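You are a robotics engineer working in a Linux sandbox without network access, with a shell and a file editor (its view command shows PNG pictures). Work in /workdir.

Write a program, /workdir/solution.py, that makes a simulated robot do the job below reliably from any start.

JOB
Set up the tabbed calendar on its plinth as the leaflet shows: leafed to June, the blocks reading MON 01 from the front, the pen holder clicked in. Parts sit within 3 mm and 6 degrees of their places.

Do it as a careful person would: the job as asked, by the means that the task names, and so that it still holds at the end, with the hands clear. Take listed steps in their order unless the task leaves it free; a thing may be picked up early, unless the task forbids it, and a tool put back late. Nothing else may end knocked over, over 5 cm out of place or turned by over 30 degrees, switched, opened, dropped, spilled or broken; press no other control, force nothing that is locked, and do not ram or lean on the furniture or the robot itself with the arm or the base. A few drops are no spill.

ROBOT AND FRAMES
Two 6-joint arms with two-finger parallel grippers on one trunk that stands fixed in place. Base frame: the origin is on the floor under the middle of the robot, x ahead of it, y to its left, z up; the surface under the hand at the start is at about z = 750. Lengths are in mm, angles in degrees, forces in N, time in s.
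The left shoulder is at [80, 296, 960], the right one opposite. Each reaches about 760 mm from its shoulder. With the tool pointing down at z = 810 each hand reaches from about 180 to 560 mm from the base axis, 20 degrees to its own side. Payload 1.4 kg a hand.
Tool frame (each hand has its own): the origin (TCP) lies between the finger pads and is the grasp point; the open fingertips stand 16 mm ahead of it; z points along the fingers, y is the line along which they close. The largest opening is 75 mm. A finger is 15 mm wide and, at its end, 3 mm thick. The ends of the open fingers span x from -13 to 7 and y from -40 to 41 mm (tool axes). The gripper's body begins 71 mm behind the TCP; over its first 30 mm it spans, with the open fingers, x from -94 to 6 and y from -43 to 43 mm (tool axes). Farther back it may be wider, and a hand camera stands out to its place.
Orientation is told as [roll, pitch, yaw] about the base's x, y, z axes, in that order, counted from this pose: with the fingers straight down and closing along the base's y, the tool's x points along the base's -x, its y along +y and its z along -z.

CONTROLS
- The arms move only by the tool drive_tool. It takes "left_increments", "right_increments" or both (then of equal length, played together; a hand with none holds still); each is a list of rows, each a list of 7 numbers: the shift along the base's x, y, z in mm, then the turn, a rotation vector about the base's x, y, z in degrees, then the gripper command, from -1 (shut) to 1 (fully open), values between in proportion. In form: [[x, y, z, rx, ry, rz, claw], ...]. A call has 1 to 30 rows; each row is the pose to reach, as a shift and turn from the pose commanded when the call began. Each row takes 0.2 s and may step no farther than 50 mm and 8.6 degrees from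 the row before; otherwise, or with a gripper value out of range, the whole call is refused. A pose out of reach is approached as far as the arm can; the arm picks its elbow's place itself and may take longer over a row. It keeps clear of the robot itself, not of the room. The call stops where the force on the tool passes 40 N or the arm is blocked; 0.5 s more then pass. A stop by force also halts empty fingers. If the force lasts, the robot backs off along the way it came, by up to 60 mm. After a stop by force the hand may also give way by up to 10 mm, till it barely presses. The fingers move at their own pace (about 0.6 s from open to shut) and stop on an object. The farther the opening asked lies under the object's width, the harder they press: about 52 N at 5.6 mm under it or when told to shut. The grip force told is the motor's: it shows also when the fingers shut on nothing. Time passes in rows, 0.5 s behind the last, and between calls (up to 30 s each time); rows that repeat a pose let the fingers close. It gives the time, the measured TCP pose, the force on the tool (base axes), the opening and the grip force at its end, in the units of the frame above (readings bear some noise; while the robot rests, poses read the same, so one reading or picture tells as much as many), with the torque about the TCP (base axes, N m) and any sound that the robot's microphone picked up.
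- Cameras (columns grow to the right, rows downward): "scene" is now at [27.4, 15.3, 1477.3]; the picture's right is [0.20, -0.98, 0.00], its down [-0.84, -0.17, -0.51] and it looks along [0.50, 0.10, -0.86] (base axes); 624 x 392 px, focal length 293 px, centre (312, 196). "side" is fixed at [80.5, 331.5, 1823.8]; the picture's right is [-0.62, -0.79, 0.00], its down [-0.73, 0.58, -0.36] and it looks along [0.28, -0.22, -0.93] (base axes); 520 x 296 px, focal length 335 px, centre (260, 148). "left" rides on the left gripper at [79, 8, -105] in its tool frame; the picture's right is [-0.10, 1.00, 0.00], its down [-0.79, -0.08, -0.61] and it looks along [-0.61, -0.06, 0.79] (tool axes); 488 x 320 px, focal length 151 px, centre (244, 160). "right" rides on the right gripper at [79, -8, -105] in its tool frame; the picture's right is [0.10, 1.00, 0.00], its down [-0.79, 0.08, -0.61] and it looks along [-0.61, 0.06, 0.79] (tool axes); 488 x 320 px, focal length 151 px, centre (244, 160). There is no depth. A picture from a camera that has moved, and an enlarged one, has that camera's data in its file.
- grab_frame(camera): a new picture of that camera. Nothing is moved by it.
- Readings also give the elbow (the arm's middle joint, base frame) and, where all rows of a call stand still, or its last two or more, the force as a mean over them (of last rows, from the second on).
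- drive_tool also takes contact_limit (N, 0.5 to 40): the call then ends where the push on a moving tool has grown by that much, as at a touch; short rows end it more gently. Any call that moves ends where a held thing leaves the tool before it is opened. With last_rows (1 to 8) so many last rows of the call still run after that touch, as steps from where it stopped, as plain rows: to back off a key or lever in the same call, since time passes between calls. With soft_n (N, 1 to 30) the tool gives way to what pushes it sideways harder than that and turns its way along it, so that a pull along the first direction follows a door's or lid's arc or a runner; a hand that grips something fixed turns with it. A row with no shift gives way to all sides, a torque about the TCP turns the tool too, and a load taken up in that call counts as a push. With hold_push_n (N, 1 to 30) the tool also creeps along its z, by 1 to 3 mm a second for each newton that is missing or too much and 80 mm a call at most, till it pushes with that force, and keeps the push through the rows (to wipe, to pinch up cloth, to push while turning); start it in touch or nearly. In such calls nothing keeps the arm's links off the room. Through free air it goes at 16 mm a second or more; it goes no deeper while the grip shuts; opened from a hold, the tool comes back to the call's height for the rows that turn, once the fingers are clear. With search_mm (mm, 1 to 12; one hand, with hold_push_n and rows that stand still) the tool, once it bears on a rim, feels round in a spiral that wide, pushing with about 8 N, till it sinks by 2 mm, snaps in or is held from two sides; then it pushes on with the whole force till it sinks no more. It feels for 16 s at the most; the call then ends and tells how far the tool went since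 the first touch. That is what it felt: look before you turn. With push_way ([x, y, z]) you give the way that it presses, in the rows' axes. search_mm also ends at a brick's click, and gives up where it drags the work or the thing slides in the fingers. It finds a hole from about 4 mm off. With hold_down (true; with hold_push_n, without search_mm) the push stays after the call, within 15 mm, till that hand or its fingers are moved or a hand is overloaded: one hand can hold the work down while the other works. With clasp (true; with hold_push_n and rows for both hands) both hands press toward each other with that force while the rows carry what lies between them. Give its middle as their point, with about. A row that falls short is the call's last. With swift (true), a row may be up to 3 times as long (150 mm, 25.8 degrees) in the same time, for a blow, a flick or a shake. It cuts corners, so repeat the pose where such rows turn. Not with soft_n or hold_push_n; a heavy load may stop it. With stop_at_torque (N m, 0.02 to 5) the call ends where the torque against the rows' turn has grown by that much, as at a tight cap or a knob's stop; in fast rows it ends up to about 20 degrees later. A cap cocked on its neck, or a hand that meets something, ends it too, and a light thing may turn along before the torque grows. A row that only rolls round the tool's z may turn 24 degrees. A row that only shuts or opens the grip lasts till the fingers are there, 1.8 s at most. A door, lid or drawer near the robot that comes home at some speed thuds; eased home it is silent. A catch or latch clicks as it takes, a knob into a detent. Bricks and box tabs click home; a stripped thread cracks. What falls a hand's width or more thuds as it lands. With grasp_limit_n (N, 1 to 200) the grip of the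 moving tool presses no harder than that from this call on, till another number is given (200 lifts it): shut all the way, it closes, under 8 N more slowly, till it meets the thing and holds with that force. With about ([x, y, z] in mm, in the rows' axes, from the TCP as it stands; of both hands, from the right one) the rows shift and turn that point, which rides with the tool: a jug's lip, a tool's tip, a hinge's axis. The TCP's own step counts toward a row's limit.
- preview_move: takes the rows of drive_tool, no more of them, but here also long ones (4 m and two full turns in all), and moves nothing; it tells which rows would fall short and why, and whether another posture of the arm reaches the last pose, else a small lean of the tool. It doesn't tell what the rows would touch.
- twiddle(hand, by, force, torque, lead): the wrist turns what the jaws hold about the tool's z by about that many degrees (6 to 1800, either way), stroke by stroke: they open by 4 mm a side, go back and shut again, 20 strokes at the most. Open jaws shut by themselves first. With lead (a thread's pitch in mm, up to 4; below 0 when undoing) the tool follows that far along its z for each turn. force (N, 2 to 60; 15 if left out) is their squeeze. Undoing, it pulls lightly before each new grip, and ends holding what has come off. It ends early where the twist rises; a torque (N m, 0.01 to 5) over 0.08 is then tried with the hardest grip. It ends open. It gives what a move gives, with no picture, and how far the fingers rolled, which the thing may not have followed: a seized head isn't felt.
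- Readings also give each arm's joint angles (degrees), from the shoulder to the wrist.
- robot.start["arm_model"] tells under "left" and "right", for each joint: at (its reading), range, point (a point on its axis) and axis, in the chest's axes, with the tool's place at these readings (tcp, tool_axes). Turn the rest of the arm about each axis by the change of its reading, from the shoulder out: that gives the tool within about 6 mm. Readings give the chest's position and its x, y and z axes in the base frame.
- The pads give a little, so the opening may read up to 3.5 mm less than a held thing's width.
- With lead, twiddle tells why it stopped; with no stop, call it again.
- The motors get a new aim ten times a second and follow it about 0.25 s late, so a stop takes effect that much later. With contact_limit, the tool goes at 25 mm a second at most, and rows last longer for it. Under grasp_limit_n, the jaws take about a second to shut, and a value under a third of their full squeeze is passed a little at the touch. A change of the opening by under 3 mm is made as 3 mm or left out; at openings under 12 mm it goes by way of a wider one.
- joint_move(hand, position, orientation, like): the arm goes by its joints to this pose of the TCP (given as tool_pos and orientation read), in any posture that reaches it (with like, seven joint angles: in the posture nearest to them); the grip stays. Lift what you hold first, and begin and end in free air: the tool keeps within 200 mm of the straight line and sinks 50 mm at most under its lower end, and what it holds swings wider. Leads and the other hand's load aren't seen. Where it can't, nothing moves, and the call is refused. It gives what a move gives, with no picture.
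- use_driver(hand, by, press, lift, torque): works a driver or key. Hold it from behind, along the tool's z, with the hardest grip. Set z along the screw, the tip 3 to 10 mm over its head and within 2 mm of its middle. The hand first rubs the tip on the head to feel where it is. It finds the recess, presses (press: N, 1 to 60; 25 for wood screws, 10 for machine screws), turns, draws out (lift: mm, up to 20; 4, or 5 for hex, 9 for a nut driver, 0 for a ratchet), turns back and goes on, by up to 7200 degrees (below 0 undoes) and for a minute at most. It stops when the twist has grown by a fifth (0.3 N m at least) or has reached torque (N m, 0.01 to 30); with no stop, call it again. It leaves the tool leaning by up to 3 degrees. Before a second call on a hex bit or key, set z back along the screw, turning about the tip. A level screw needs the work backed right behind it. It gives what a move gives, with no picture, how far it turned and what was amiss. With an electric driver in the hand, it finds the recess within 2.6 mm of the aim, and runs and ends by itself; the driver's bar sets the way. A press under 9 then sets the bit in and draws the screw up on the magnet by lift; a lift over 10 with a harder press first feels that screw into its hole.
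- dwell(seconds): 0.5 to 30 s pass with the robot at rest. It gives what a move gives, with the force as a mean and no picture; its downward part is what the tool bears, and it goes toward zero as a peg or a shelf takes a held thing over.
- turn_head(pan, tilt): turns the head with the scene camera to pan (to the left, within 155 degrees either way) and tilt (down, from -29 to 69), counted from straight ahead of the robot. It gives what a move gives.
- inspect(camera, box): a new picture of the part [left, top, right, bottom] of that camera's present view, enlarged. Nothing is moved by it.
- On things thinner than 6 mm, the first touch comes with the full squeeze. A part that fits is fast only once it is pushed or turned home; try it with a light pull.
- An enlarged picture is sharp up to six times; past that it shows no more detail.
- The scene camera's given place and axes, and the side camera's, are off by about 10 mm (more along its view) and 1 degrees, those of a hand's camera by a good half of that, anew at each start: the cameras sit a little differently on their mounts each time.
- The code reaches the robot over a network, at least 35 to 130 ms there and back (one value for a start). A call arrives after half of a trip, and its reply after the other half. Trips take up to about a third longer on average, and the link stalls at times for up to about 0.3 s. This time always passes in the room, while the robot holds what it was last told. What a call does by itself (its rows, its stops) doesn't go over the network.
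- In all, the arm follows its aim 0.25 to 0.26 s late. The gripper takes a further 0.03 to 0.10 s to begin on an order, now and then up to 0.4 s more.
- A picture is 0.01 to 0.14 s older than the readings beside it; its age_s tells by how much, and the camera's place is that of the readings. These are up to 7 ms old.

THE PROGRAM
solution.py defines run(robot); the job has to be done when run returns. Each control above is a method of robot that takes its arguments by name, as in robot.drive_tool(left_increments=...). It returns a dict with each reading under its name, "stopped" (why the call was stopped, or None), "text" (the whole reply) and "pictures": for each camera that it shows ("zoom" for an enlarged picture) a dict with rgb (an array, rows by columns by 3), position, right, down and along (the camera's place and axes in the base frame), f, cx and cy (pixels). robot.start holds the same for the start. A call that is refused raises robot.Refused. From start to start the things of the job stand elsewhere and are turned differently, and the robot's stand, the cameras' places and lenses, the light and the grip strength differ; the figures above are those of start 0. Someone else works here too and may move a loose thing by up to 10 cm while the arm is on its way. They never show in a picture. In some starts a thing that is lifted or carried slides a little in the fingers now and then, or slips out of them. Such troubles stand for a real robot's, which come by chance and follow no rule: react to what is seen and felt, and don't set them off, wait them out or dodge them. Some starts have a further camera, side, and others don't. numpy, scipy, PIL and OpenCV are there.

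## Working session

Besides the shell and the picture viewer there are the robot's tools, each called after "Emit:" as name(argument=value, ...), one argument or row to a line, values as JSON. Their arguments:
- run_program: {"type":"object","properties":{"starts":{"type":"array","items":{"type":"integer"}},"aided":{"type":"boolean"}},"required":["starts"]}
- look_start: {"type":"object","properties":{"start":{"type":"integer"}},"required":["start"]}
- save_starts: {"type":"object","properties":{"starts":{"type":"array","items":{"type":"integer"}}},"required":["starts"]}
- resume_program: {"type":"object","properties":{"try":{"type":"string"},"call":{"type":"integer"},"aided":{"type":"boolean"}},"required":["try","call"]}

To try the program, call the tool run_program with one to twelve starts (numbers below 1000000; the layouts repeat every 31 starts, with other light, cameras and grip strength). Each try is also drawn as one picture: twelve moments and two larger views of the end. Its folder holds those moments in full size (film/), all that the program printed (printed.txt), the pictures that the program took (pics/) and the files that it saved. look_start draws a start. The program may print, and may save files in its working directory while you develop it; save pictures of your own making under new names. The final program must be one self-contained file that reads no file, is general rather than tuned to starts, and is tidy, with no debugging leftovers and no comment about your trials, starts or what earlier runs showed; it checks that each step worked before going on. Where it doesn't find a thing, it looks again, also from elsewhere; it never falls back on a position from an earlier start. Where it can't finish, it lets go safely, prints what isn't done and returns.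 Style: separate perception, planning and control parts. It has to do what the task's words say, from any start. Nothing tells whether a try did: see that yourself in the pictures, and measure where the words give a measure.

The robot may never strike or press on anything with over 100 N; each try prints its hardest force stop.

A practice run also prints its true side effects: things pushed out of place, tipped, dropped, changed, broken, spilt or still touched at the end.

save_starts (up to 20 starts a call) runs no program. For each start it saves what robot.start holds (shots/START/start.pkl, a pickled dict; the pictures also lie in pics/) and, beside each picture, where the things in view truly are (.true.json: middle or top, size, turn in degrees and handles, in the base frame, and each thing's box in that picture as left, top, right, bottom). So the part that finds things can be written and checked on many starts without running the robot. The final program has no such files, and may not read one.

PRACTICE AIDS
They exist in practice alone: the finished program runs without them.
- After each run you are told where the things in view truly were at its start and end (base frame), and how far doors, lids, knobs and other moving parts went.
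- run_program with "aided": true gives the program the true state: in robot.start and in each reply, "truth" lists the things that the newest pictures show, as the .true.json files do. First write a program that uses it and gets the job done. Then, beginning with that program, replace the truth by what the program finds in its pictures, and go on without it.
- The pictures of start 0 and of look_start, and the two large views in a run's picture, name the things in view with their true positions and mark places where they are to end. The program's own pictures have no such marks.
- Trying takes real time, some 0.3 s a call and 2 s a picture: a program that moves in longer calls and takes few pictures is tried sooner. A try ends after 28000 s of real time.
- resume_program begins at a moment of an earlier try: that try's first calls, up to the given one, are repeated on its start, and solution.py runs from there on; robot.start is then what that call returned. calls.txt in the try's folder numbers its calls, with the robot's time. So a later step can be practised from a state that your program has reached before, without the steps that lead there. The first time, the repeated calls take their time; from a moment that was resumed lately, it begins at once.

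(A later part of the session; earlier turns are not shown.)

```bash
cd /workdir && cat src/job.py
```

```text
from survey import *
# ======================================================================
# Control: the job, step by step
# ======================================================================
RIB_WIDTH, BOARDS_WIDTH, RINGS_WIDTH = 70.6, 4.0, 11.4
TOUCH_GIVE = 1.2
LOOKOUTS = [[330, 130, 260], [250, -60, 260], [0, -90, 300], [-280, -40, 280]]
TITLES = {"plinth": "plinth", "calendar": "calendar", "rack": "pen rack", "weekday": "weekday block",
          "white": "white cube", "red": "red cube", "holder": "pen holder", "pen": "desk pen"}


class Job:
    def __init__(self, robot):
        self.link, self.layout = Link(robot), Layout()
        self.left, self.right = self.arms = [Arm(self.link, name, self.layout) for name in ("left", "right")]
        self.survey = Survey(Camera(self.link, "scene"), self.arms, self.layout)
        self.left.other, self.right.other = self.right, self.left
        self.grip, self.move, self.clicked, self.bedded = None, None, False, False
        self.reaches, self.askew = {}, {}

    # ---- moving and looking round ----

    def park(self):
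        for arm in self.arms:
            arm.park()

    def carry_to(self, arm, name, goal, pace):
        arrived = arm.go(goal, pace)
        need(arm.carries, f"the {TITLES[name]} slipped from the {arm.name} hand")
        need(arrived, f"there is no way for the {TITLES[name]}")

    def cameras(self):
        """The head; then the hands, as they hover over one part of the desk after another."""
        yield self.survey.head
        pad = self.layout["pad"]
        for eye in transform(pad, LOOKOUTS):
            target = np.r_[eye[:2] + 30 * pad[:2, 1], PAD_TOP]
            for arm in sorted(self.arms, key=lambda each: -each.side * eye[1]):
                if arm.calibrated and not arm.carries and arm.go(arm.viewpoint(target, [eye - back * X for back in (0, 40, 80)])):
                    yield arm.camera
                    arm.park()
                    break

    def find(self, name):
        need(any(self.survey.find(name, camera) for camera in self.cameras()), f"the {TITLES[name]} is nowhere to be seen")
        self.park()
        return self.layout[name]

    def get_ready(self):
        """Finds the things, and calibrates both hands on the plinth."""
        need(self.survey.find_desk(), "the desk pad with the plinth is nowhere to be seen")
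        plinth = self.layout["plinth"]
        for name in ("calendar", "rack", "holder", "pen", *BLOCK_SIZES):
            self.survey.find(name, self.survey.head)
        for arm in self.arms:
            arm.calibrate(plinth, self.layout.corners("calendar"))
            arm.park()
        self.left.calibrated = self.right.calibrated = length(difference(self.find("plinth"), plinth)) < 3

    def is_ready(self):
        return all(arm.calibrated for arm in self.arms)

    # ---- the plinth ----

    def plinth_is_handy(self):
        plinth = self.find("plinth")
        return abs(wrap(yaw_of(plinth) - yaw_of(self.layout["pad"]))) <= 8 and setting_room(self.right, plinth) > 7

    def move_plinth(self):
        plan = plan_plinth_move(self.layout, self.arms)
        need(plan is not None, "there is no room to move the plinth")
        arm, grip, way = plan
        hand, plinth = arm.hand, self.layout["plinth"]
        hand.open_to(FULL_OPENING)
        homeward = unit((hand.chain.points[0] - place_of(plinth)) * [1, 1, 0])
        above = [shifted(plinth @ grip, 60 * Z + back * homeward) for back in (0, 20, 40, 60)]
        need(arm.go(arm.best(above, spare=15)), "the plinth is out of reach")
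        seen = arm.sight(EDGES["plinth"], plinth, 0.6, hidden=self.layout.corners("calendar"))
        need(seen is not None, "the plinth is not where it was")
        arm.close_in(shifted(seen @ grip, 2 * Z), shifted(seen @ grip, 12 * Z))
        hand.lean(-10 * Z, rows=3)
        for force in (10, 200):
            hand.open_to(0, grasp_limit_n=force)
        need(arm.holds(RIB_WIDTH), "the fingers missed the plinth's grooves")
        way = [frame @ grip for frame in way]
        for goals, pace in ((way[:1], 0.3), (way[1:2], 0.3), (way[2:3], 0.3), (way[3:-2], 0.7), (way[-2:-1], 0.4)):
            hand.glide(*goals, pace=pace)
            need(arm.holds(RIB_WIDTH), "the plinth slipped from the fingers")
            hand.settle(goals[-1], within=np.full(6, 2.5), tries=3)
        hand.glide(way[-1], pace=0.1, learn=False)
        hand.lean(-10 * Z, rows=3)
        arm.let_go(FULL_OPENING, 70)
        self.layout.note("plinth", way[-1] @ inverse(grip))

    # ---- step 1: the calendar into the grooves ----

    def measure_calendar(self):
        """The standing calendar's pose in the plinth's frame."""
        if not self.survey.inspect_calendar():
            self.find("plinth")
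            need(self.survey.inspect_calendar(), "the calendar is not to be seen on its plinth")
        return self.layout.on_plinth("calendar")

    def calendar_stands(self):
        if any(arm.carries for arm in self.arms):
            return False
        self.find("calendar")
        return self.layout.bases["calendar"] == "plinth" and in_grooves(self.measure_calendar())

    def stand_calendar(self):
        """Goes on from wherever the calendar is: on its riser, in a hand, or standing out of the grooves."""
        base = self.layout.bases.get("calendar")
        if self.survey.landmarks is None:
            self.survey.learn_print()
        self.find("plinth")
        if base == "plinth":
            self.take_by_rings(self.layout["calendar"], RING_LOOKS[1:])
            self.right.hand.glide(shifted(self.right.hand.pose, 35 * Z), pace=0.3)
        if base == "pad":
            self.lift_calendar()
        if not self.right.carries:
            self.hand_over()
        self.swing_open()
        self.set_in_grooves()

    def lift_calendar(self):
        """Takes the lying calendar by its lower edge. That is raised before the fingers shut, lest they squeeze it out."""
        arm, hand, lying = self.left, self.left.hand, self.layout["calendar"]
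        need(foot_overhangs(self.layout), "the calendar lies where no finger gets under it")
        looks = [lying @ pose(rx(20) @ rz(yaw) @ TOOL_DOWN, [-30, -150, 150]) for yaw in (60, 90, 30)]
        need(arm.go(arm.best(looks)), "the calendar is out of reach")
        lying = arm.sight(self.survey.front, lying, 0.7, slack=10)
        need(lying is not None, "the calendar is not where it was")
        posture = arm.best(FOOT_POSTURES, lambda each: [lying @ at for at in foot_approach(*each)],
                           opening=FOOT_OPENING, ignore=("calendar", "riser", "desk"), spare=8, gap=9)
        need(posture is not None, "the calendar's lower edge is out of reach")
        ready, before, grip, raised, *lift = foot_approach(*posture)
        hand.open_to(FOOT_OPENING)
        need(arm.go(lying @ ready), "the calendar is out of reach")
        lying = arm.sight(self.survey.front, lying, 0.45)
        need(lying is not None, "the calendar is not where it was")
        arm.close_in(lying @ grip, lying @ before, within=2)
        hand.open_to(FOOT_OPENING - 19)
        hand.glide(lying @ raised, pace=0.25)
        hand.open_to(0, grasp_limit_n=200)
        hand.glide(*[lying @ at for at in lift], pace=0.4)
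        need(arm.holds(BOARDS_WIDTH), "the left hand missed the calendar")
        self.grip = foot_grip(posture[0])
        self.layout.note_taken("calendar")
        arm.carry(balls_of("calendar", self.grip))

    def take_by_rings(self, calendar, looks):
        arm, hand = self.right, self.right.hand
        hand.open_to(50)
        for look, slack in zip(looks, (10, 4)):
            need(arm.go(calendar @ look), "the calendar's rings are out of reach")
            calendar = arm.sight(self.survey.front, calendar, 0.5, slack)
            need(calendar is not None, "the right hand can't see the calendar")
        hand.glide(*[calendar @ at for at in RING_APPROACH[:-1]], pace=0.6)
        arm.close_in(calendar @ ring_grip(), calendar @ RING_APPROACH[-1])
        grip = inverse(calendar) @ hand.pose
        hand.open_to(0, grasp_limit_n=200)
        need(arm.holds(RINGS_WIDTH), "the right hand missed the calendar's rings")
        self.grip = grip
        self.layout.note_taken("calendar")
        arm.carry(tent_balls(grip))

    def hand_over(self):
        """Passes the calendar to the right hand."""
        left, right = self.arms
        offers = (each for each in handover_poses() if right.merit(
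            [each @ at for at in (*RING_LOOKS, *RING_APPROACH, ring_grip())], 50, ("other arm",), spare=8) >= 1)
        offer = left.best(offers, lambda each: [each @ self.grip], spare=8)
        need(offer is not None, "there is no room to pass the calendar over")
        self.carry_to(left, "calendar", offer @ self.grip, 0.6)
        left.hand.settle(offer @ self.grip, within=np.full(6, 3.0), tries=2)
        self.take_by_rings(left.hand.pose @ inverse(self.grip), RING_LOOKS)
        left.let_go(40, 70)
        left.park()

    def swing_open(self):
        """Holds the calendar face up, so that its back board swings out, and sees how it has turned in the fingers.

        The hinge holds that board only while it is tipped little farther than it will stand.
        """
        arm, hand = self.right, self.right.hand
        if tilt_of(hand.pose @ inverse(self.grip)) > 42:
            self.carry_to(arm, "calendar", arm.best(each @ self.grip for each in handover_poses()), 0.5)
        seen = self.survey.head.sight(self.survey.front, hand.pose @ inverse(self.grip), (6, 6, 4, 5, 5, 3), 0.5)
        if seen is not None:
            self.grip = pose(inverse(seen) @ hand.pose, place_of(self.grip))
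            arm.load = tent_balls(self.grip)

    def set_in_grooves(self):
        """Lowers the calendar step by step while the left hand watches it, and lets it go."""
        left, right = self.arms
        hand, plinth, landing, height = right.hand, self.layout["plinth"], lowering_pose(self.survey.month), 25
        above = [shifted(plinth @ landing @ self.grip, [-back, 0, 45 - back / 4]) for back in (0, 20, 40)]
        self.carry_to(right, "calendar", right.best(above, spare=1, gap=5), 0.5)
        left.hand.open_to(0)
        eyes = transform(plinth, [[-240, -170, 190], [-260, -150, 220], [-200, -200, 220]])
        need(left.go(left.viewpoint(transform(plinth, [-30, 10, 45]), eyes)), "the left hand can't get a view")
        for _ in range(8):
            goal = shifted(plinth @ landing @ self.grip, height * Z)
            hand.glide(goal, pace=0.2)
            hand.settle(goal, transform(inverse(self.grip), [0, FOOT, -40]), (0.8, 0.8, 1.5, 0.8, 0.5, 0.5), tries=5)
            need(right.carries, "the calendar slipped from the right hand")
            seen, spread = self.survey.watch_calendar(left.camera, hand.pose @ inverse(self.grip))
            need(seen is not None, "the left hand can't see the calendar over the plinth")
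            self.grip = inverse(plinth @ seen) @ hand.pose
            if spread < SPREAD - 0.4:
                hand.glide(shifted(hand.pose, 30 * Z), pace=0.3)
                raise Trouble("the calendar's back board has swung in")
            lowered = shifted(seen, (landing[2, 3] - seen[2, 3]) * Z) @ inverse(landing) @ SETTING
            if height == 3 and setting_error(lowered, CALENDAR_WAIST) < 2 and in_grooves(lowered):
                break
            height = 3 if height <= 12 and setting_error(lowered, CALENDAR_FEET) < 3 else 12
        hand.glide(shifted(plinth @ SETTING @ self.grip, -1.5 * Z), pace=0.08, learn=False)
        right.let_go(34)
        self.layout.note("calendar", plinth @ SETTING)

    # ---- step 2: leafing ----

    def shows_june(self):
        self.measure_calendar()
        return self.survey.month == JUNE

    def turn_leaf(self):
        """Lifts the front leaf by its tab and lets it fall behind; the right hand takes the tabs on the right."""
        month, calendar = self.survey.month, self.layout["calendar"]
        need(month < JUNE, "the calendar is leafed past June")
        arm = self.left if month % 2 else self.right
        posture = arm.best(LEAF_POSTURES, lambda each: [calendar @ at for at in leaf_stroke(month, each)],
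                           opening=0, ignore=("calendar",), spare=8, gap=9)
        need(posture is not None, "a tab is out of reach")
        ready, beside, behind, *over, away = leaf_stroke(month, posture)
        calendar = self.come_to_calendar(arm, ready)
        arm.close_in(calendar @ behind, calendar @ beside, within=1.5)
        arm.hand.glide(*[calendar @ at for at in over])
        arm.hand.glide(calendar @ away)

    def come_to_calendar(self, arm, ready):
        """Takes the shut fingers to this pose in the calendar's frame. Gives the calendar's pose as seen from there."""
        arm.hand.open_to(0)
        need(arm.go(self.layout["calendar"] @ ready), "there is no way to the calendar")
        calendar = arm.sight(self.survey.front, self.layout["calendar"], 0.45)
        need(calendar is not None, f"the {arm.name} hand can't see the calendar")
        return calendar

    def calendar_is_centred(self):
        if self.right.carries:
            return False
        calendar = self.measure_calendar()
        return in_grooves(calendar) and length(calendar_miss(calendar)) < (2.2 if self.clicked else 1.6)

    def nudge_calendar(self):
        """Pushes the calendar toward its place with a fingertip, or stands it anew if it has left the grooves.

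        A push that falls short tells how far the next has to reach.
        """
        calendar, standing = self.layout["calendar"], self.layout.on_plinth("calendar")
        miss = calendar_miss(standing)
        if self.right.carries or not in_grooves(shifted(standing, miss * X)):
            return self.stand_calendar()
        way = max((X, -X, Y, -Y), key=lambda each: each @ miss)
        end = -way[0] or np.copysign(1, yaw_of(standing))
        for arm in self.arms if end < 0 and way[1] <= 0 else self.arms[::-1]:
            touch = arm.best(nudge_touches(way, end), lambda each: [calendar @ at for at in nudge_stroke(each, way)],
                             opening=0, ignore=("calendar",), spare=10, gap=5)
            if touch is not None:
                break
        need(touch is not None, "the calendar's edge is out of reach")
        hand, along, push = arm.hand, self.layout["plinth"][:3, :3] @ way, (arm.name, *way)
        calendar = self.come_to_calendar(arm, nudge_stroke(touch, way)[0])
        ready, before, touching = (calendar @ at for at in nudge_stroke(touch, way))
        need(hand.glide(before, pace=0.5), f"the {arm.name} hand was held up")
        hand.settle(before)
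        reached = hand.creep(touching, along, self.reaches.get(push, along @ transform(touching, FINGERTIP) + way @ miss + 0.8))
        hand.glide(before, ready, pace=0.5)
        self.park()
        self.reaches[push] = reached + way @ calendar_miss(self.measure_calendar())

    # ---- steps 3 to 5: the blocks, the holder and the pen ----

    def is_seated(self, name):
        self.find("plinth")
        if any(arm.carries for arm in self.arms):
            return False
        self.find(name)
        return sits_in_seat(name, self.layout.on_plinth(name)) and (self.clicked if name == "holder" else not self.askew.get(name))

    def seat(self, name):
        """Takes a small part, unless a hand has it already, and brings it to its seat or to a stop on the way.

        A holder that is in its hole is only pressed on: a pull would lift the plinth.
        """
        if name == "holder" and self.layout.socket_of(name) == "plinth":
            return self.bed_holder()
        if not any(arm.carries for arm in self.arms):
            self.move = (plan_block_move if name in BLOCK_SIZES else plan_rod_move)(self.layout, self.arms[::-1], name)
            need(self.move is not None, f"the {TITLES[name]} is out of reach")
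            self.survey.remember_desk(name)
            if not self.grasp(self.move):
                return self.move.arm.back_off()
            self.lift(self.move)
        elif name in BLOCK_SIZES and self.move.misses >= 2:
            self.move = plan_retreat(self.layout, self.move) or self.move
        put = {"holder": self.plug_in, "pen": self.put_in_holder}.get(name, self.put_in_pocket)
        (put if self.move.base == "plinth" else self.set_down)(self.move)
        self.leave(self.move)
        self.askew[name] = name in BLOCK_SIZES and self.move.base == "plinth" and self.survey.sits_askew(self.move.arm.camera, name)

    def grasp(self, move):
        """Shuts the fingers on a part. Tells False, with the part's pose put right, if it lies otherwise than was thought."""
        arm, hand, name, grip = move.arm, move.arm.hand, move.name, move.grip
        guess, up = self.layout[name], hover_for(name) * Z
        hand.open_to(opening_for(name, grip, move.spare))
        above = shifted(twisted(guess, move.twist) @ grip, up)
        need(arm.go(above), f"there is no way to the {TITLES[name]}")
        seen = self.survey.sight_part(arm.camera, name)
        if seen is None and arm.go(above @ offset(z=-40)):
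            seen = self.survey.sight_part(arm.camera, name)
        need(seen is not None, f"the {TITLES[name]} is not where it was")
        if name in ROD_SIZES:
            seen = pose(axes_from(seen[:3, 2], guess[:3, 1]), place_of(seen))
        goal = twisted(seen, move.twist) @ grip
        before = shifted(goal, 0.55 * (up - up @ goal[:3, 1] * goal[:3, 1]))
        if (np.abs(difference(seen, guess)) > [15, 15, 10, 15, 15, 15]).any() or hand.path_through([before, goal]) is None:
            self.layout.note(name, seen)
            return False
        arm.close_in(goal, before, within=1.5)
        if has_fallen(name, seen):
            hand.press(shifted(goal, -3 * Z), -1.5 * Z)
        hand.open_to(0, grasp_limit_n=200)
        need(arm.holds(opening_for(name, grip) - 1, 4), f"the fingers missed the {TITLES[name]}")
        return True

    def lift(self, move):
        arm, name = move.arm, move.name
        arm.hand.glide(shifted(arm.hand.pose, hover_for(name) * Z), pace=0.3)
        need(arm.holds(opening_for(name, move.grip) - 2, 3.5), f"the {TITLES[name]} slipped from the fingers")
        self.layout.note_taken(name)
        arm.carry(balls_of(name, move.grip, 10))
        self.grip = move.grip
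        self.measure_grip(move)

    def measure_grip(self, move, proof=0.45):
        """Tells whether the held part shows near where it last was, or near where it was taken."""
        for guess in (self.grip, move.grip):
            grip = move.arm.camera.measure_grip(EDGES[move.name], guess, proof)
            if grip is not None:
                self.grip = grip
                return True
        return False

    def bring(self, move, near):
        """Brings the held part to rest in this pose near its place. Gives the pose of its base as the hand sees it."""
        arm, hand, name = move.arm, move.arm.hand, move.name
        base = self.layout[move.base]
        above = shifted(base @ move.end @ self.grip, hover_for(name) * Z)
        self.carry_to(arm, name, above, 0.7)
        hand.settle(above, within=np.full(6, 2.0), tries=2)
        need(self.measure_grip(move), f"the {TITLES[name]} is not to be seen in the hand")
        foot = place_of(inverse(self.grip))
        if move.base == "plinth":
            base = self.survey.sight_plinth_past(arm.camera, name, hand.pose @ inverse(self.grip), base, (4, 4, 1.5, 0.7, 0.7, 1.2))
            need(base is not None, "the plinth is not where it was")
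            hand.glide(shifted(base @ near @ self.grip, 4 * Z), pace=0.25)
            hand.settle(shifted(base @ near @ self.grip, 4 * Z), foot, tries=3)
            nearer = self.survey.sight_plinth_past(arm.camera, name, hand.pose @ inverse(self.grip), base, (1, 1, 0.5, 0.3, 0.3, 0.4))
            base = base if nearer is None else nearer
        hand.glide(base @ near @ self.grip, pace=0.25)
        hand.settle(base @ near @ self.grip, foot)
        return base

    def set_down(self, move):
        hand, base = move.arm.hand, self.bring(move, shifted(move.end, 7 * Z))
        hand.glide(base @ move.end @ self.grip, pace=0.06, learn=False)
        hand.press(shifted(base @ move.end @ self.grip, -2 * Z), -1.5 * Z)

    def put_in_holder(self, move):
        """The pen's tip enters along the line of sight, so that an error in distance does no harm.

        It goes on down in a loose grip, which does not lever the holder.
        """
        hand, sight = move.arm.hand, -unit(transform(self.grip, place_of(move.arm.camera.mount)))
        before, entered, sunk = (move.end @ offset(*BORE_DEPTH * Z + step) for step in (-13 * sight, 1.5 * sight, -15 * Z))
        base = self.bring(move, before)
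        hand.glide(base @ entered @ self.grip, pace=0.06, learn=False)
        hand.settle(base @ entered @ self.grip, place_of(inverse(self.grip)), (1.2, 1.2, 3, 2, 2, 3), tries=2)
        hand.glide(base @ sunk @ self.grip, pace=0.06, learn=False)
        self.measure_grip(move, proof=0.72)
        if (np.abs(difference(hand.pose @ inverse(self.grip), base @ sunk)[:3]) > 7).any():
            self.lift_off(move, 35)
            raise Trouble("the desk pen missed its holder")
        hand.open_to(0, grasp_limit_n=3)
        hand.glide(base @ move.end @ self.grip, pace=0.06, learn=False)
        hand.press(base @ move.end @ self.grip, -1.5 * Z)

    def feel_for_seat(self, move, base):
        """Dips the part's lowest corner into its seat, draws it against the walls there and sets it upright.

        Gives the way drawn, and how far the part rose meanwhile.
        """
        hand, way = move.arm.hand, base[:3, :3] @ drawing_way(move.dips[0])
        dipped, drawn, upright = (base @ frame @ self.grip for frame in move.dips[0][1:])
        hand.press(dipped, -1.5 * Z, rows=4)
        touch = lowest_height(move.name, hand.pose @ inverse(self.grip))
        hand.press(drawn, 3 * way - 1.5 * Z, rows=5)
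        hand.press(upright, 1.5 * way - 3 * Z, rows=4)
        return way, lowest_height(move.name, hand.pose @ inverse(self.grip)) - touch

    def lift_off(self, move, height):
        """Lifts a part that missed its seat; the next try draws it another way."""
        move.dips, move.misses = move.dips[1:] + move.dips[:1], move.misses + 1
        move.arm.hand.relax()
        move.arm.hand.glide(shifted(move.arm.hand.pose, height * Z), pace=0.3)

    def put_in_pocket(self, move):
        hand = move.arm.hand
        way, rise = self.feel_for_seat(move, self.bring(move, move.dips[0][0]))
        if rise > 1.5:
            self.lift_off(move, hover_for(move.name))
            raise Trouble(f"the {TITLES[move.name]} did not sink into its pocket")
        middle = shifted(hand.pose, -2.2 * way)
        hand.relax()
        hand.glide(shifted(middle, 1.5 * Z), learn=False)
        hand.press(middle, -1.5 * Z)

    def touch_plinth(self, move, near):
        """Sets the holder down on the plinth's top from this pose, and lifts it again.

        Gives the plinth's pose, put right along the line of sight, where the camera tells it least well.
        """
        hand, base = move.arm.hand, self.bring(move, near)
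        hand.press(shifted(base @ near @ self.grip, -12 * Z), -1.5 * Z, rows=5)
        held = hand.pose @ inverse(self.grip)
        rise = lowest_height(move.name, inverse(base) @ held) + TOUCH_GIVE
        base = slid_along_sight(held, move.arm.camera.pose, rise) @ inverse(held) @ base
        hand.glide(base @ near @ self.grip, pace=0.25, learn=False)
        return base

    def plug_in(self, move):
        hand, over = move.arm.hand, move.dips[0][0]
        base = self.touch_plinth(move, shifted(over, -9 * drawing_way(move.dips[0])))
        over, seen = (base @ frame @ self.grip for frame in (shifted(over, -2.5 * Z), move.end))
        hand.glide(over, pace=0.25)
        hand.settle(over, place_of(inverse(self.grip)))
        self.link.sounds = ""
        way, _ = self.feel_for_seat(move, base)
        felt = pose(seen, [*(place_of(hand.pose) - 0.7 * way)[:2], seen[2, 3]])
        hand.press(felt, -7 * Z, rows=3)
        if "snap" not in self.link.sounds and hand.pose[2, 3] > felt[2, 3] + 0.62 * PEG_LENGTH:
            self.lift_off(move, 25)
            stayed = self.survey.sight_plinth_past(move.arm.camera, move.name, hand.pose @ inverse(self.grip), base, (3, 3, 3, 0.7, 0.7, 1))
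            need(stayed is None or stayed[2, 3] > base[2, 3] + 6, "the pen holder did not sink into its hole")
            hand.press(felt, -7 * Z, rows=10)
        for force in range(11, 24, 4):
            if "snap" in self.link.sounds or not hand.press(felt, -force * Z):
                break
        self.clicked = "snap" in self.link.sounds

    def holder_is_upright(self):
        return self.bedded and tilt_of(self.find("holder")) < 1.1

    def bed_holder(self):
        """Bears down on the holder's rim with shut fingers and rocks it, so that its collar comes to lie flat."""
        plan = plan_bedding(self.layout, self.arms[::-1])
        need(plan is not None, "the pen holder's top is out of reach")
        arm, touch = plan
        hand = arm.hand
        hand.open_to(0)
        need(arm.go(shifted(self.layout["holder"] @ touch, 40 * Z)), "there is no way to the pen holder")
        seen = self.survey.sight_part(arm.camera, "holder")
        need(seen is not None, "the plinth is not where it was")
        goal = seen @ touch
        arm.close_in(shifted(goal, 5 * Z), shifted(goal, 14 * Z))
        hand.press(goal, -5 * Z, rows=3)
        need(hand.pose[2, 3] > goal[2, 3] - 8, "the fingers missed the pen holder's rim")
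        self.bedded = all(hand.press(goal, rz(yaw_of(seen)) @ force, rows=2) for force in bedding_forces(touch))
        self.clicked = "snap" in self.link.sounds
        arm.let_go(0, 40)

    def leave(self, move):
        arm, hand = move.arm, move.arm.hand
        hand.relax()
        hand.open_to(opening_for(move.name, move.grip, LEAVING_SPARE if move.name in BLOCK_SIZES else 20))
        arm.load = arm.load[:0]
        hand.glide(shifted(hand.pose, hover_for(move.name) * Z), pace=0.3)
        self.layout.note(move.name, self.layout[move.base] @ move.end)

    # ---- the whole ----

    def achieve(self, is_done, attempt, tries):
        """Makes attempts till a look shows that the step is done. Tells whether it is."""
        for remaining in range(tries, -1, -1):
            try:
                self.park()
                if is_done():
                    return True
                if remaining:
                    attempt()
            except (Trouble, self.link.robot.Refused) as trouble:
                print(f"Trouble: {trouble}.")
                for arm in self.arms:
                    arm.back_off()
        return False

    def do(self):
        """Takes the steps in their order, then goes over them once more. Gives what is not done."""
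        for arm in self.arms:
            arm.hand.swing(arm.rest)
        steps = {"finding the things": (self.is_ready, self.get_ready, 3),
                 "standing the calendar in the grooves": (self.calendar_stands, self.stand_calendar, 6),
                 "leafing to June": (self.shows_june, self.turn_leaf, 11),
                 "centring the calendar": (self.calendar_is_centred, self.nudge_calendar, 7),
                 **{f"seating the {TITLES[name]}": (partial(self.is_seated, name), partial(self.seat, name), 9) for name in SEATS}}
        titles = list(steps)
        preparations = {titles[1]: (self.plinth_is_handy, self.move_plinth, 4), titles[-1]: (self.holder_is_upright, self.bed_holder, 3)}
        for k, title in enumerate(titles):
            if title in preparations:
                self.achieve(*preparations[title])
            done = self.achieve(*steps[title])
            if not done and (k < 3 or any(arm.carries for arm in self.arms) or "holder" in title and not self.clicked):
                return titles[k:]
        return [title for title in titles[2:] if not self.achieve(*steps[title][:2], 2)]

    def withdraw(self):
        """Puts down what the hands still carry, and takes them clear."""
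        for arm in self.arms:
            if arm.carries:
                arm.put_down(transform(self.layout["pad"], [[x, y, 0] for y in (60, 0, -60) for x in range(-300, 400, 50)]))
        self.park()


def run(robot):
    job = Job(robot)
    undone = job.do()
    job.withdraw()
    print("Not done: " + "; ".join(undone) + "." if undone else "The calendar is set up.")
```

```bash
cd /workdir && cat build.py; cat rs; cat sd; cat dev/wrap.py; grep -n "def \|^class " src/plans.py
```

```text
"""Joins src/*.py into final.py."""
import re
order=['geometry','vision','parts','eyes','survey','room','plans','arms','cell','job']
out=open('/workdir/src/header.txt').read()
for m in order:
    s=re.sub(r'^from (%s) import \*\n'%'|'.join(order),'',open(f'/workdir/src/{m}.py').read())
    imports=re.search(r'^import contextlib.*?import Rotation\n\n',s,re.S|re.M)
    if imports: out+=imports[0].rstrip()+'\n';s=s.replace(imports[0],'')
    out+='\n\n'+s.strip()+'\n'
open('/workdir/final.py','w').write(out);print(len(out.splitlines()),'lines')
#!/bin/bash
# rs RUN CALL [RUN CALL ...] : make solution.py resume from the state whose clock matches; no args: plain dev wrapper
cp /workdir/dev/wrap.py /workdir/solution.py
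if [ -n "$1" ]; then l=""; while [ -n "$1" ]; do l="$l'/workdir/runs/$1/state_$2.pkl',"; shift 2; done
echo "def run(robot): resume(robot,pick(robot,[$l]))" >> /workdir/solution.py; fi
exit 0
#!/bin/bash
for x in $(ls -d /workdir/runs/$1*); do echo "== $(basename $x)"; grep -E '^## (at|move|TROUBLE|DROPPED)|HALT' $x/log.txt | awk '{a[NR]=$0} END{for(i=1;i<=NR;i++){ if (a[i+1]~/DROPPED/||a[i+2]~/DROPPED/||a[i-1]~/DROPPED/) continue; print a[i]}}' | sed -E 's/ +/ /g; s/^## //; s/\[ /[/g; s/ t [0-9.]+ .*//; s/\. / /g; s/\.\]/]/g; s/DROPPED ([a-z]+) .* call/D \1/; s/^(at|move) [a-z]+/ \1/' | uniq -w 45 | cut -c1-150| awk '/^ move/{printf " |%s",$0;next}{printf "\n%s",$0}' | tail -n +2; echo; grep '^## ' $x/log.txt | grep -E 'cale\[' | tail -1 | sed -E 's/.* t [0-9.]+ /END /; s/ +/ /g; s/\[ /[/g'; done
import sys; sys.path.insert(0,'/workdir/dev')
from lab3 import *
7:class Layout(Room):
10:    def __init__(self):
14:    def __getitem__(self, name):
17:    def note(self, name, frame):
32:    def note_taken(self, name):
36:    def base_under(self, frame):
42:    def socket_of(self, name):
50:    def on_plinth(self, name):
54:    def corners(self, *names):
58:    def seat(self, name):
61:    def note_pad(self, frame):
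70:def balls_of(name, grip, spacing=20):
75:def tent_balls(grip):
80:def tip_at(rotation, place):
88:def foot_grip(slant, dip=0.0):
93:def foot_approach(slant, dip):
100:def ring_grip(x=22.0, y=-2.0, z=-1.0, slant=57.0, lean=35.0):
109:def foot_overhangs(layout):
116:def handover_poses():
122:def leaf_pose(month, posture, angle, beside=0.0):
133:def leaf_stroke(month, posture):
144:def nudge_touches(way, end):
162:def nudge_stroke(touch, way):
168:def rib_grip(way, lean):
177:def setting_room(arm, plinth):
182:def plinth_ways(layout, setter):
192:    def free(frames):
195:    def raised(frame):
215:def plan_plinth_move(layout, arms):
217:    def suits(arm, grip, frames):
231:def lowering_pose(month):
236:def setting_error(calendar, points):
241:def calendar_miss(calendar):
246:def in_grooves(calendar):
259:def hover_for(name):
263:def opening_for(name, grip, spare=0.0):
267:def grip_merit(pilot, name, frame, grip, spare):
280:class Move:
289:    def __init__(self, name, arm, grip, twist, spare, base, end, dips=()):
294:def twisted(frame, twist):
298:def resting_poses(layout, name, stances, near=None):
309:def dip_poses(name, end, way):
323:def drawing_way(dip):
327:def lowest_height(name, frame):
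333:def plan_dips(layout, arm, name, end, grip):
344:def corner_rise(name, frame):
350:def in_a_pocket(frame):
354:def plan_block_move(layout, arms, name):
356:    def usable(frame, holds, spare, least):
360:    def shared(first, second):
382:def plan_retreat(layout, move):
391:def has_fallen(name, frame):
395:def upright_rod_grips(name):
400:def fallen_rod_grips(name):
408:def plan_rod_move(layout, arms, name):
413:    def usable(frame, holds, least=0.0):
421:    def moves_to(base, frame):
447:def plan_bedding(layout, arms):
458:def bedding_forces(touch):
465:def sits_in_seat(name, frame):
```

```bash
cd /workdir && sed -n 140,168p src/plans.py; sed -n 228,258p src/plans.py; grep -n "def creep" -A22 src/arms.py; cat dev/lab3.py | head -120
```

```text
# How far the fingers point back and down: at the tab, and over the top.
LEAF_POSTURES = [((yaw, pitch), (top, 15)) for top in (30, 41, 19, 52) for pitch in (22, 29, 36) for yaw in (35, 45, 25, 15)]


def nudge_touches(way, end):
    """Poses of the shut fingers, in the standing calendar's frame, that touch its front board for a push along way.

    To draw it forward, they reach behind that board at its right end (1) or its left end (-1): low and flat,
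    so that they stay under the tabs and do not tip it.
    """
    if way[1] > 0:
        spot, heading, yaws, sides = [0, -150, FRONT_FACE], Y, (0, 15, -15, 30, -30), (1, -1)
    elif way[1] < 0:
        spot, heading, yaws, sides = [end * (HALF_WIDTH - 10), -149, -12], -end * X, (-8 * end, 0, -15 * end), [end]
    else:
        spot, heading, yaws, sides = [end * HALF_WIDTH, -122, -1], way, (0, 15, -15, 30, -30), [end]
    for pitch, yaw, side in itertools.product((25, 30, 35) if way[1] < 0 else (25, 35, 45, 55), yaws, sides):
        sine, cosine = np.sin(np.radians(pitch)), np.cos(np.radians(pitch))
        rotation = axes_from(cosine * rz(yaw) @ heading - sine * Z, side * Z)
        yield inverse(STANDING) @ tip_at(rotation, transform(STANDING, spot) - 3 * sine * heading)


def nudge_stroke(touch, way):
    """The hand's poses for such a push: ready, before the touch, and touching."""
    heading = unit((STANDING @ touch)[:3, 2] * [1, 1, 0])
    return [shifted(touch, step @ STANDING[:3, :3]) for step in (40 * Z - 47 * heading - 8 * way, -8 * way, 0 * way)]


def rib_grip(way, lean):
CALENDAR_WAIST = np.array([[x, FOOT / 2, 0] for x in (-50, 50)])


def lowering_pose(month):
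    """The calendar's pose as its back foot lands. It leans back, lest the turned leaves weigh the back board shut."""
    return turned_about(SETTING, rx(-0.9 * month), transform(SETTING, CALENDAR_FEET[2]))


def setting_error(calendar, points):
    """How far (mm) these points of the calendar are from where it is to be set, given its pose in the plinth's frame."""
    return float(np.linalg.norm(transform(calendar, points) - transform(SETTING, points), axis=1).max())


def calendar_miss(calendar):
    """The shift that takes the calendar's middle to its place, given its pose in the plinth's frame."""
    return (transform(STANDING, CALENDAR_WAIST) - transform(calendar, CALENDAR_WAIST)).mean(0) * [1, 1, 0]


def in_grooves(calendar):
    misses = transform(calendar, CALENDAR_FEET) - transform(STANDING, CALENDAR_FEET)
    return bool(((misses > [-7, -4, -4.5]) & (misses < [7, 6, 2.5])).all())


LOW_THINGS = ("desk", "plinth", "rack", *BLOCK_SIZES)
BLOCK_GRIPS = [tip_at(axes_from(z, y), 1.5 * z) for axis in np.eye(3) for y in (axis, -axis)
               for z in turn(np.outer(range(0, 360, 15), y)) @ np.roll(axis, 1)]
BLOCK_TWISTS = [pose(rx(lean) @ rz(yaw), abs(lean) / 2.5 * Z) for lean in (0, 15, -15) for yaw in (0, 14, -14, 28, -28)]
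BLOCK_STOPS = [pose(lying, 15 * Z) for lying in (np.eye(3), rx(90), rx(-90), ry(90), ry(-90))]
TAKING_SPARE, LEAVING_SPARE = 16.0, 6.0


286:    def creep(self, goal, way, reach):
287-        """Takes the fingertips along way, through this pose and without overshooting, as far as reach. Gives how far they came."""
288-        def short(frame):
289-            return reach - way @ transform(frame, FINGERTIP)
290-
291-        self.glide(shifted(goal, (short(goal) - 2.5) * way), pace=0.1, learn=False)
292-        for _ in range(8):
293-            if short(self.pose) < 0.3 or not self.lean(min(0.7 * short(self.pose), 1.5) * way):
294-                break
295-        return reach - short(self.pose)
296-
297-    def press(self, goal, force, rows=1):
298-        """Takes each joint past a pose by as much as it gives under this force (N) on the TCP."""
299-        joints = self.joints_for(goal, self.joints)
300-        if joints is None:
301-            return False
302-        slope = self.chain.jacobian(joints, place_of(self.chain.forward(joints)))[:3]
303-        give = np.degrees(np.degrees(slope.T @ force) / 1000 / self.STIFFNESS)
304-        return self.follow(np.linspace(self.joints, joints + give, rows + 1)[1:], learn=False)
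305-
306-    def relax(self):
307-        """Commands the hand to where it is, so that it does not spring away when it lets go."""
308-        self.leads = np.array([-self.DEAD_BAND, self.DEAD_BAND])
import sys; sys.path.insert(0,'/workdir/src'); sys.path.insert(0,'/workdir/dev')
import pickle,os,time,traceback
import job as _job,cell as _cell,eyes as _eyes,vision as _vision,arms as _arms
from job import *
np.set_printoptions(precision=1,suppress=True,linewidth=200)
LOG=open('log.txt','a') if '/runs/' in os.getcwd() else sys.stdout
def log(*a,**k): print(*a,file=LOG,flush=True,**k)
def truth(link,name,k=0):
    t=[t for t in link.readings.get('truth',[]) if t['name']==name]
    return t[k] if len(t)>k else None
def tr(link,*names):
    for t in link.readings.get('truth',[]):
        if any(n in t['name'] for n in names): log('   T',t['name'],t['centre'],t.get('yaw',''),t.get('tilt',''),t.get('now',''))
def draw(view,pairs,scale=1.5):
    im=cv2.resize(view.rgb.astype(np.uint8)[:,:,::-1],None,fx=scale,fy=scale,interpolation=cv2.INTER_CUBIC)
    for model,T in pairs:
        _,px,_,_=edge_pieces(view,model,T)
        for a,b in px: cv2.line(im,tuple(((a*scale-.5)*16).astype(int)),tuple(((b*scale-.5)*16).astype(int)),(0,255,0),1,cv2.LINE_AA,4)
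    return im
_n=[0];DUMP=[0]
def snap(view,*pairs,tag='',**more):
    _n[0]+=1;cv2.imwrite(f'dbg_{_n[0]:03d}_{tag}.jpg',draw(view,pairs))
    pickle.dump(dict(rgb=view.rgb.astype(np.uint8),f=view.focal,cx=view.centre[0],cy=view.centre[1],camera=view.camera,free=view.free,**more),open(f'view_{_n[0]:03d}.pkl','wb'))
def load_view(path):
    d=pickle.load(open(path,'rb'));v=View(d,d['camera']);v.free=d['free'];return v,d
_locate=_vision.locate
def traced(view,model,guess,doubt,*a,**k):
    fit=_locate(view,model,guess,doubt,*a,**k);f=sys._getframe(1);who=f.f_code.co_name
    while who in('sight','locate_block'): f=f.f_back;who=f.f_code.co_name
    if 'name' in f.f_locals: who+='_'+str(f.f_locals['name'])
    if DUMP[0] or fit.support<0.5: snap(view,(model,fit.frame),tag=who,guess=guess,frame=fit.frame,doubt=doubt)
    else: _n[0]+=1
    log(f' [{_n[0]}]',who,round(fit.support,2),fit.count,difference(fit.frame,guess),'wk',round(fit.weakest,2));return fit
if '/runs/' in os.getcwd():
    for m in list(sys.modules.values()):
        if getattr(m,'locate',None) is _locate: m.locate=traced
    _send=Hand.send
    def send(s,aims,**o):
        r=_send(s,aims,**o)
        if s.halted: log('  HALT',s.name,s.halted,s.link.readings.get(s.halted,''),s.joints)
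        return r
    Hand.send=send
def save(j,name):
    r=j.link.robot;j.link.robot=None;j.link.readings.pop('pictures',None);pickle.dump(j,open(name+'.pkl','wb'));j.link.robot=r
def load(robot,path):
    j=pickle.load(open(path,'rb'));j.link.robot=robot;j.link.readings.update(robot.start);j.survey.__dict__.setdefault('landmarks',None);j.survey.arms=j.arms;j.__dict__.setdefault('askew',{});j.layout.note_pad(j.layout['pad']);return j
if '/runs/' in os.getcwd():
    TRACE=open('trace.txt','a');_call=Link.call
    def call(s,control,**a):
        r=_call(s,control,**a)
        if control not in('inspect','grab_frame'):
            h='left' if 'left_increments' in a else 'right';R=s.readings;f=sys._getframe(1);names=[]
            while f and len(names)<6:
                if f.f_code.co_name not in('send','follow','run','<module>'): names.append(f.f_code.co_name)
                if f.f_code.co_name=='run': break
                f=f.f_back
            print(s.robot._n-1,R['clock'],h[0],len(a.get(h+'_increments',[])),'/'.join(names[:3][::-1]),R[h+'_tool_pos'],R[h+'_orientation'],'w',R[h+'_gripper_width'],R[h+'_grip_force'],'F',R[h+'_force'],r.get('stopped') or '',r.get('heard',''),*[f'{k}:{r[k]}' for k in r if k not in s.robot.start and k not in('stopped','text','pictures','truth','heard') and 'allow' not in k and 'mean' not in k],file=TRACE,flush=True)
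        return r
    Link.call=call
    _settle=Hand.settle
    def settle(s,goal,point=None,*a,**k):
        r=_settle(s,goal,point,*a,**k);c=offset(*(FINGERTIP if point is None else point));print('   settled',r,difference(goal@c,s.pose@c),file=TRACE,flush=True);return r
    Hand.settle=settle
if '/runs/' in os.getcwd():
    JL=open('joints.txt','a');_send2=Hand.send
    def send2(s,aims,**o):
        q0=s.joints;r=_send2(s,aims,**o);q=s.joints;a=s.chain.solve(s.aim,q)[0];b=s.chain.solve(aims[-2],q)[0] if len(aims)>1 else q0
        print(s.link.robot._n-1,int(s.name=='left'),len(aims),int(r),round(s.opening,1),*np.r_[q0,q,a,b,s.leads.ravel()].round(3),file=JL,flush=True);return r
    Hand.send=send2

TRUE={'tabbed calendar':(-17.6,11.3,82.8),'weekday block':place_of(SEATS['weekday']),'pen holder':place_of(SEATS['holder'])+[0,0,28],'desk pen':place_of(SEATS['pen'])+[0,0,67]}
def true_state(j):
    T=j.link.readings.get('truth',[]);p=[t for t in T if t['name']=='calendar plinth'];out=[]
    if not p: return ''
    P=pose(rz(p[0]['yaw']),np.array(p[0]['centre'])+[0,0,9])
    for t in T:
        if t['name'] in TRUE or t['name']=='date cube':
            c=transform(inverse(P),t['centre']);d=min((c-g for g in([TRUE[t['name']]] if t['name'] in TRUE else[place_of(SEATS[k]) for k in('white','red')])),key=length)
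            if length(d)<40: out.append(f"{t['name'].split()[-1][:4]}{d} {wrap(t['yaw']-p[0]['yaw']):.0f}/{t.get('tilt',0):.0f}")
    return ' '.join(out)
if '/runs/' in os.getcwd():
    _ach=Job.achieve;_k=[0]
    def nm(f): return f.__name__ if hasattr(f,'__name__') else f.func.__name__+'_'+f.args[0]
    def ach(j,is_done,attempt,tries):
        def w(f,check):
            def g():
                try: r=f()
                except Trouble as e:
                    log('## TROUBLE',nm(f),e,'call',j.link.robot._n-1,'t',j.link.readings['clock'],[round(a.hand.opening,1) for a in j.arms])
                    for a in j.arms:
                        if not a.parked: snap(a.camera.look(),tag='trouble_'+a.name)
                    snap(j.survey.head.look(),tag='trouble_head',truth=j.link.readings.get('truth'));raise
                k=f.args[0] if hasattr(f,'args') else 'calendar' if 'plinth'==j.layout.bases.get('calendar') else None
                m=difference(j.layout.on_plinth(k),SEATS.get(k,STANDING)) if check and k else ''
                if check and k=='calendar': m=f"{-calendar_miss(j.layout.on_plinth(k))} m{j.survey.month}"
                log('##',nm(f),r,m,'call',j.link.robot._n-1,'t',j.link.readings['clock'],true_state(j) if check else '')
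                if check: save(j,f'state_{j.link.robot._n-1}')
                return r
            return g
        return _ach(j,w(is_done,1),w(attempt,0),tries)
    Job.achieve=ach
def resume(robot,path):
    j=load(robot,path);undone=j.do();j.withdraw();print(undone);return j
def true_of(j,name):
    T=j.link.readings.get('truth',[]);p=[t for t in T if t['name']=='calendar plinth']
    key={'weekday':'weekday block','holder':'pen holder','pen':'desk pen'}.get(name,'date cube')
    if not p: return None
    P=pose(rz(p[0]['yaw']),np.array(p[0]['centre'])+[0,0,9]);c=[(transform(inverse(P),t['centre']),t) for t in T if t['name']==key]
    if not c: return None
    c,t=min(c,key=lambda e:length((e[0]-place_of(SEATS[name]))[:2]));return c,wrap(t['yaw']-p[0]['yaw']),t.get('tilt',0)
if '/runs/' in os.getcwd():
    _bring=Job.bring
    def bring(j,move,near):
        base=_bring(j,move,near);t=true_of(j,move.name)
        if t and move.base=='plinth':
            b=inverse(base)@move.arm.hand.pose@inverse(j.grip);mid={'holder':28,'pen':67}.get(move.name,0)
            log('## hover',move.name,move.arm.name,'true-believed',t[0]-transform(b,[0,0,mid]),'tilt',t[2],round(tilt_of(b)),'toolz',(inverse(base)@move.arm.hand.pose)[:3,2],'grip',difference(j.grip,move.grip),'call',j.link.robot._n-1)
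            j.base_seen=base;save(j,f'hover_{j.link.robot._n-1}')
        return base
    Job.bring=bring
```

```bash
cd /workdir && ls runs | tail -70 | tr '\n' ' '; echo; for x in $(ls -d runs/10[5-9]_* runs/11[0-7]_*); do [ -f $x/log.txt ] || continue; s=$(grep '^## calendar_is_centred' $x/log.txt | sed -E 's/## calendar_is_centred (True|False) \[ *([-0-9.]+) +([-0-9.]+) .*/(\2,\3)/' | tr '\n' ' '); [ -n "$s" ] && echo "$(basename $x): $s"; done | cut -c1-200
```

```text
095_start104 096_start96 097_start107 098_start96 099_start104 100_start103 101_start99 102_start107 102_start111 102_start112 102_start113 102_start114 102_start115 102_start116 102_start117 102_start118 102_start119 102_start120 102_start121 103_start116 104_start118 105_start116 106_start119 107_start119 108_start122 108_start124 108_start125 108_start126 108_start127 108_start128 108_start129 108_start130 108_start131 108_start132 108_start133 108_start134 109_start125 110_start135 110_start136 110_start137 110_start138 110_start139 110_start140 110_start141 110_start142 110_start143 110_start144 110_start145 110_start146 111_start125 111_start131 111_start143 111_start146 112_start1078 112_start1189 112_start1290 112_start201 112_start30 112_start305 112_start412 112_start523 112_start634 112_start745 112_start856 112_start967 113_start634 114_start634 115_start634 116_start634 117_start634 
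105_start116: (1.8,1.1) (1.2,1.2) (0.8,1.2) (0.8,1.2) 
106_start119: (-0.9,0.7) (-0.9,0.5) 
107_start119: (-0.9,0.7) (-0.8,0.4) 
108_start122: (-0.8,0.7) (-0.7,0.5) 
108_start124: (-1.6,1.) (-1.5,1.) (-0.3,1.6) (-0.2,1.7) 
108_start125: (-1.5,0.2) (-1.6,0.) 
108_start126: (1.5,-0.6) (1.4,-0.5) 
108_start127: (-0.6,0.1) (-0.6,0.2) 
108_start128: (-0.3,-0.4) (-0.4,-0.4) 
108_start129: (-1.1,-0.) (-1.2,-0.1) 
108_start130: (-0.5,-0.5) (-0.6,-0.5) 
108_start131: (2.6,-0.8) (-0.8,2.1) (-3.9,-0.4) (-0.5,1.) (-0.6,1.) 
108_start132: (1.7,0.9) (1.7,0.9) (-0.1,2.5) (0.2,0.2) (0.2,0.2) 
108_start133: (-2.6,0.5) (-1.3,1.2) (0.4,2.1) (0.8,-0.4) (0.8,-0.4) 
108_start134: (-4.,1.5) (-2.5,2.5) (-1.5,-0.7) (-0.2,0.1) (-0.3,0.) 
110_start135: (-1.1,0.1) (-1.2,0.1) 
110_start136: (1.,-1.2) (1.,-1.2) 
110_start137: (0.7,-0.4) (0.7,-0.3) 
110_start138: (1.3,-0.5) (1.4,-0.6) 
110_start139: (-1.,-0.9) (-1.1,-0.9) 
110_start140: (-3.8,0.4) (-1.4,1.4) (2.4,-0.7) (2.,-0.6) (0.6,-0.4) (0.6,-0.4) 
110_start141: (-1.2,-0.1) (-1.4,0.3) 
110_start142: (-0.2,-0.3) (-0.2,-0.3) 
110_start143: (-0.3,1.) (-0.4,0.8) 
110_start144: (-3.8,1.6) (-1.1,2.6) (-0.3,-0.4) (-0.3,0.) 
110_start145: (0.7,-0.6) (0.6,-0.7) 
110_start146: (-3.1,0.4) (-1.8,0.5) (0.1,0.6) (-0.,0.7) 
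111_start125: (0.8,-1.) (0.8,-0.7) 
111_start131: (-0.2,-0.8) (-0.2,-0.7) 
111_start143: (-1.2,-0.1) (-1.2,0.2) 
111_start146: (-2.6,1.9) (-1.2,2.) (-0.7,-0.1) (-0.8,0.) 
113_start634: (-1.2,0.2) (-1.3,0.6) 
116_start634: (5.5,-7.3) 
117_start634: (5.5,-7.3) (3.8,1.3) (1.,2.2) (1.8,-1.) (-3.1,1.2) (-2.1,1.8) (0.4,3.1) (-2.4,0.3) 
```

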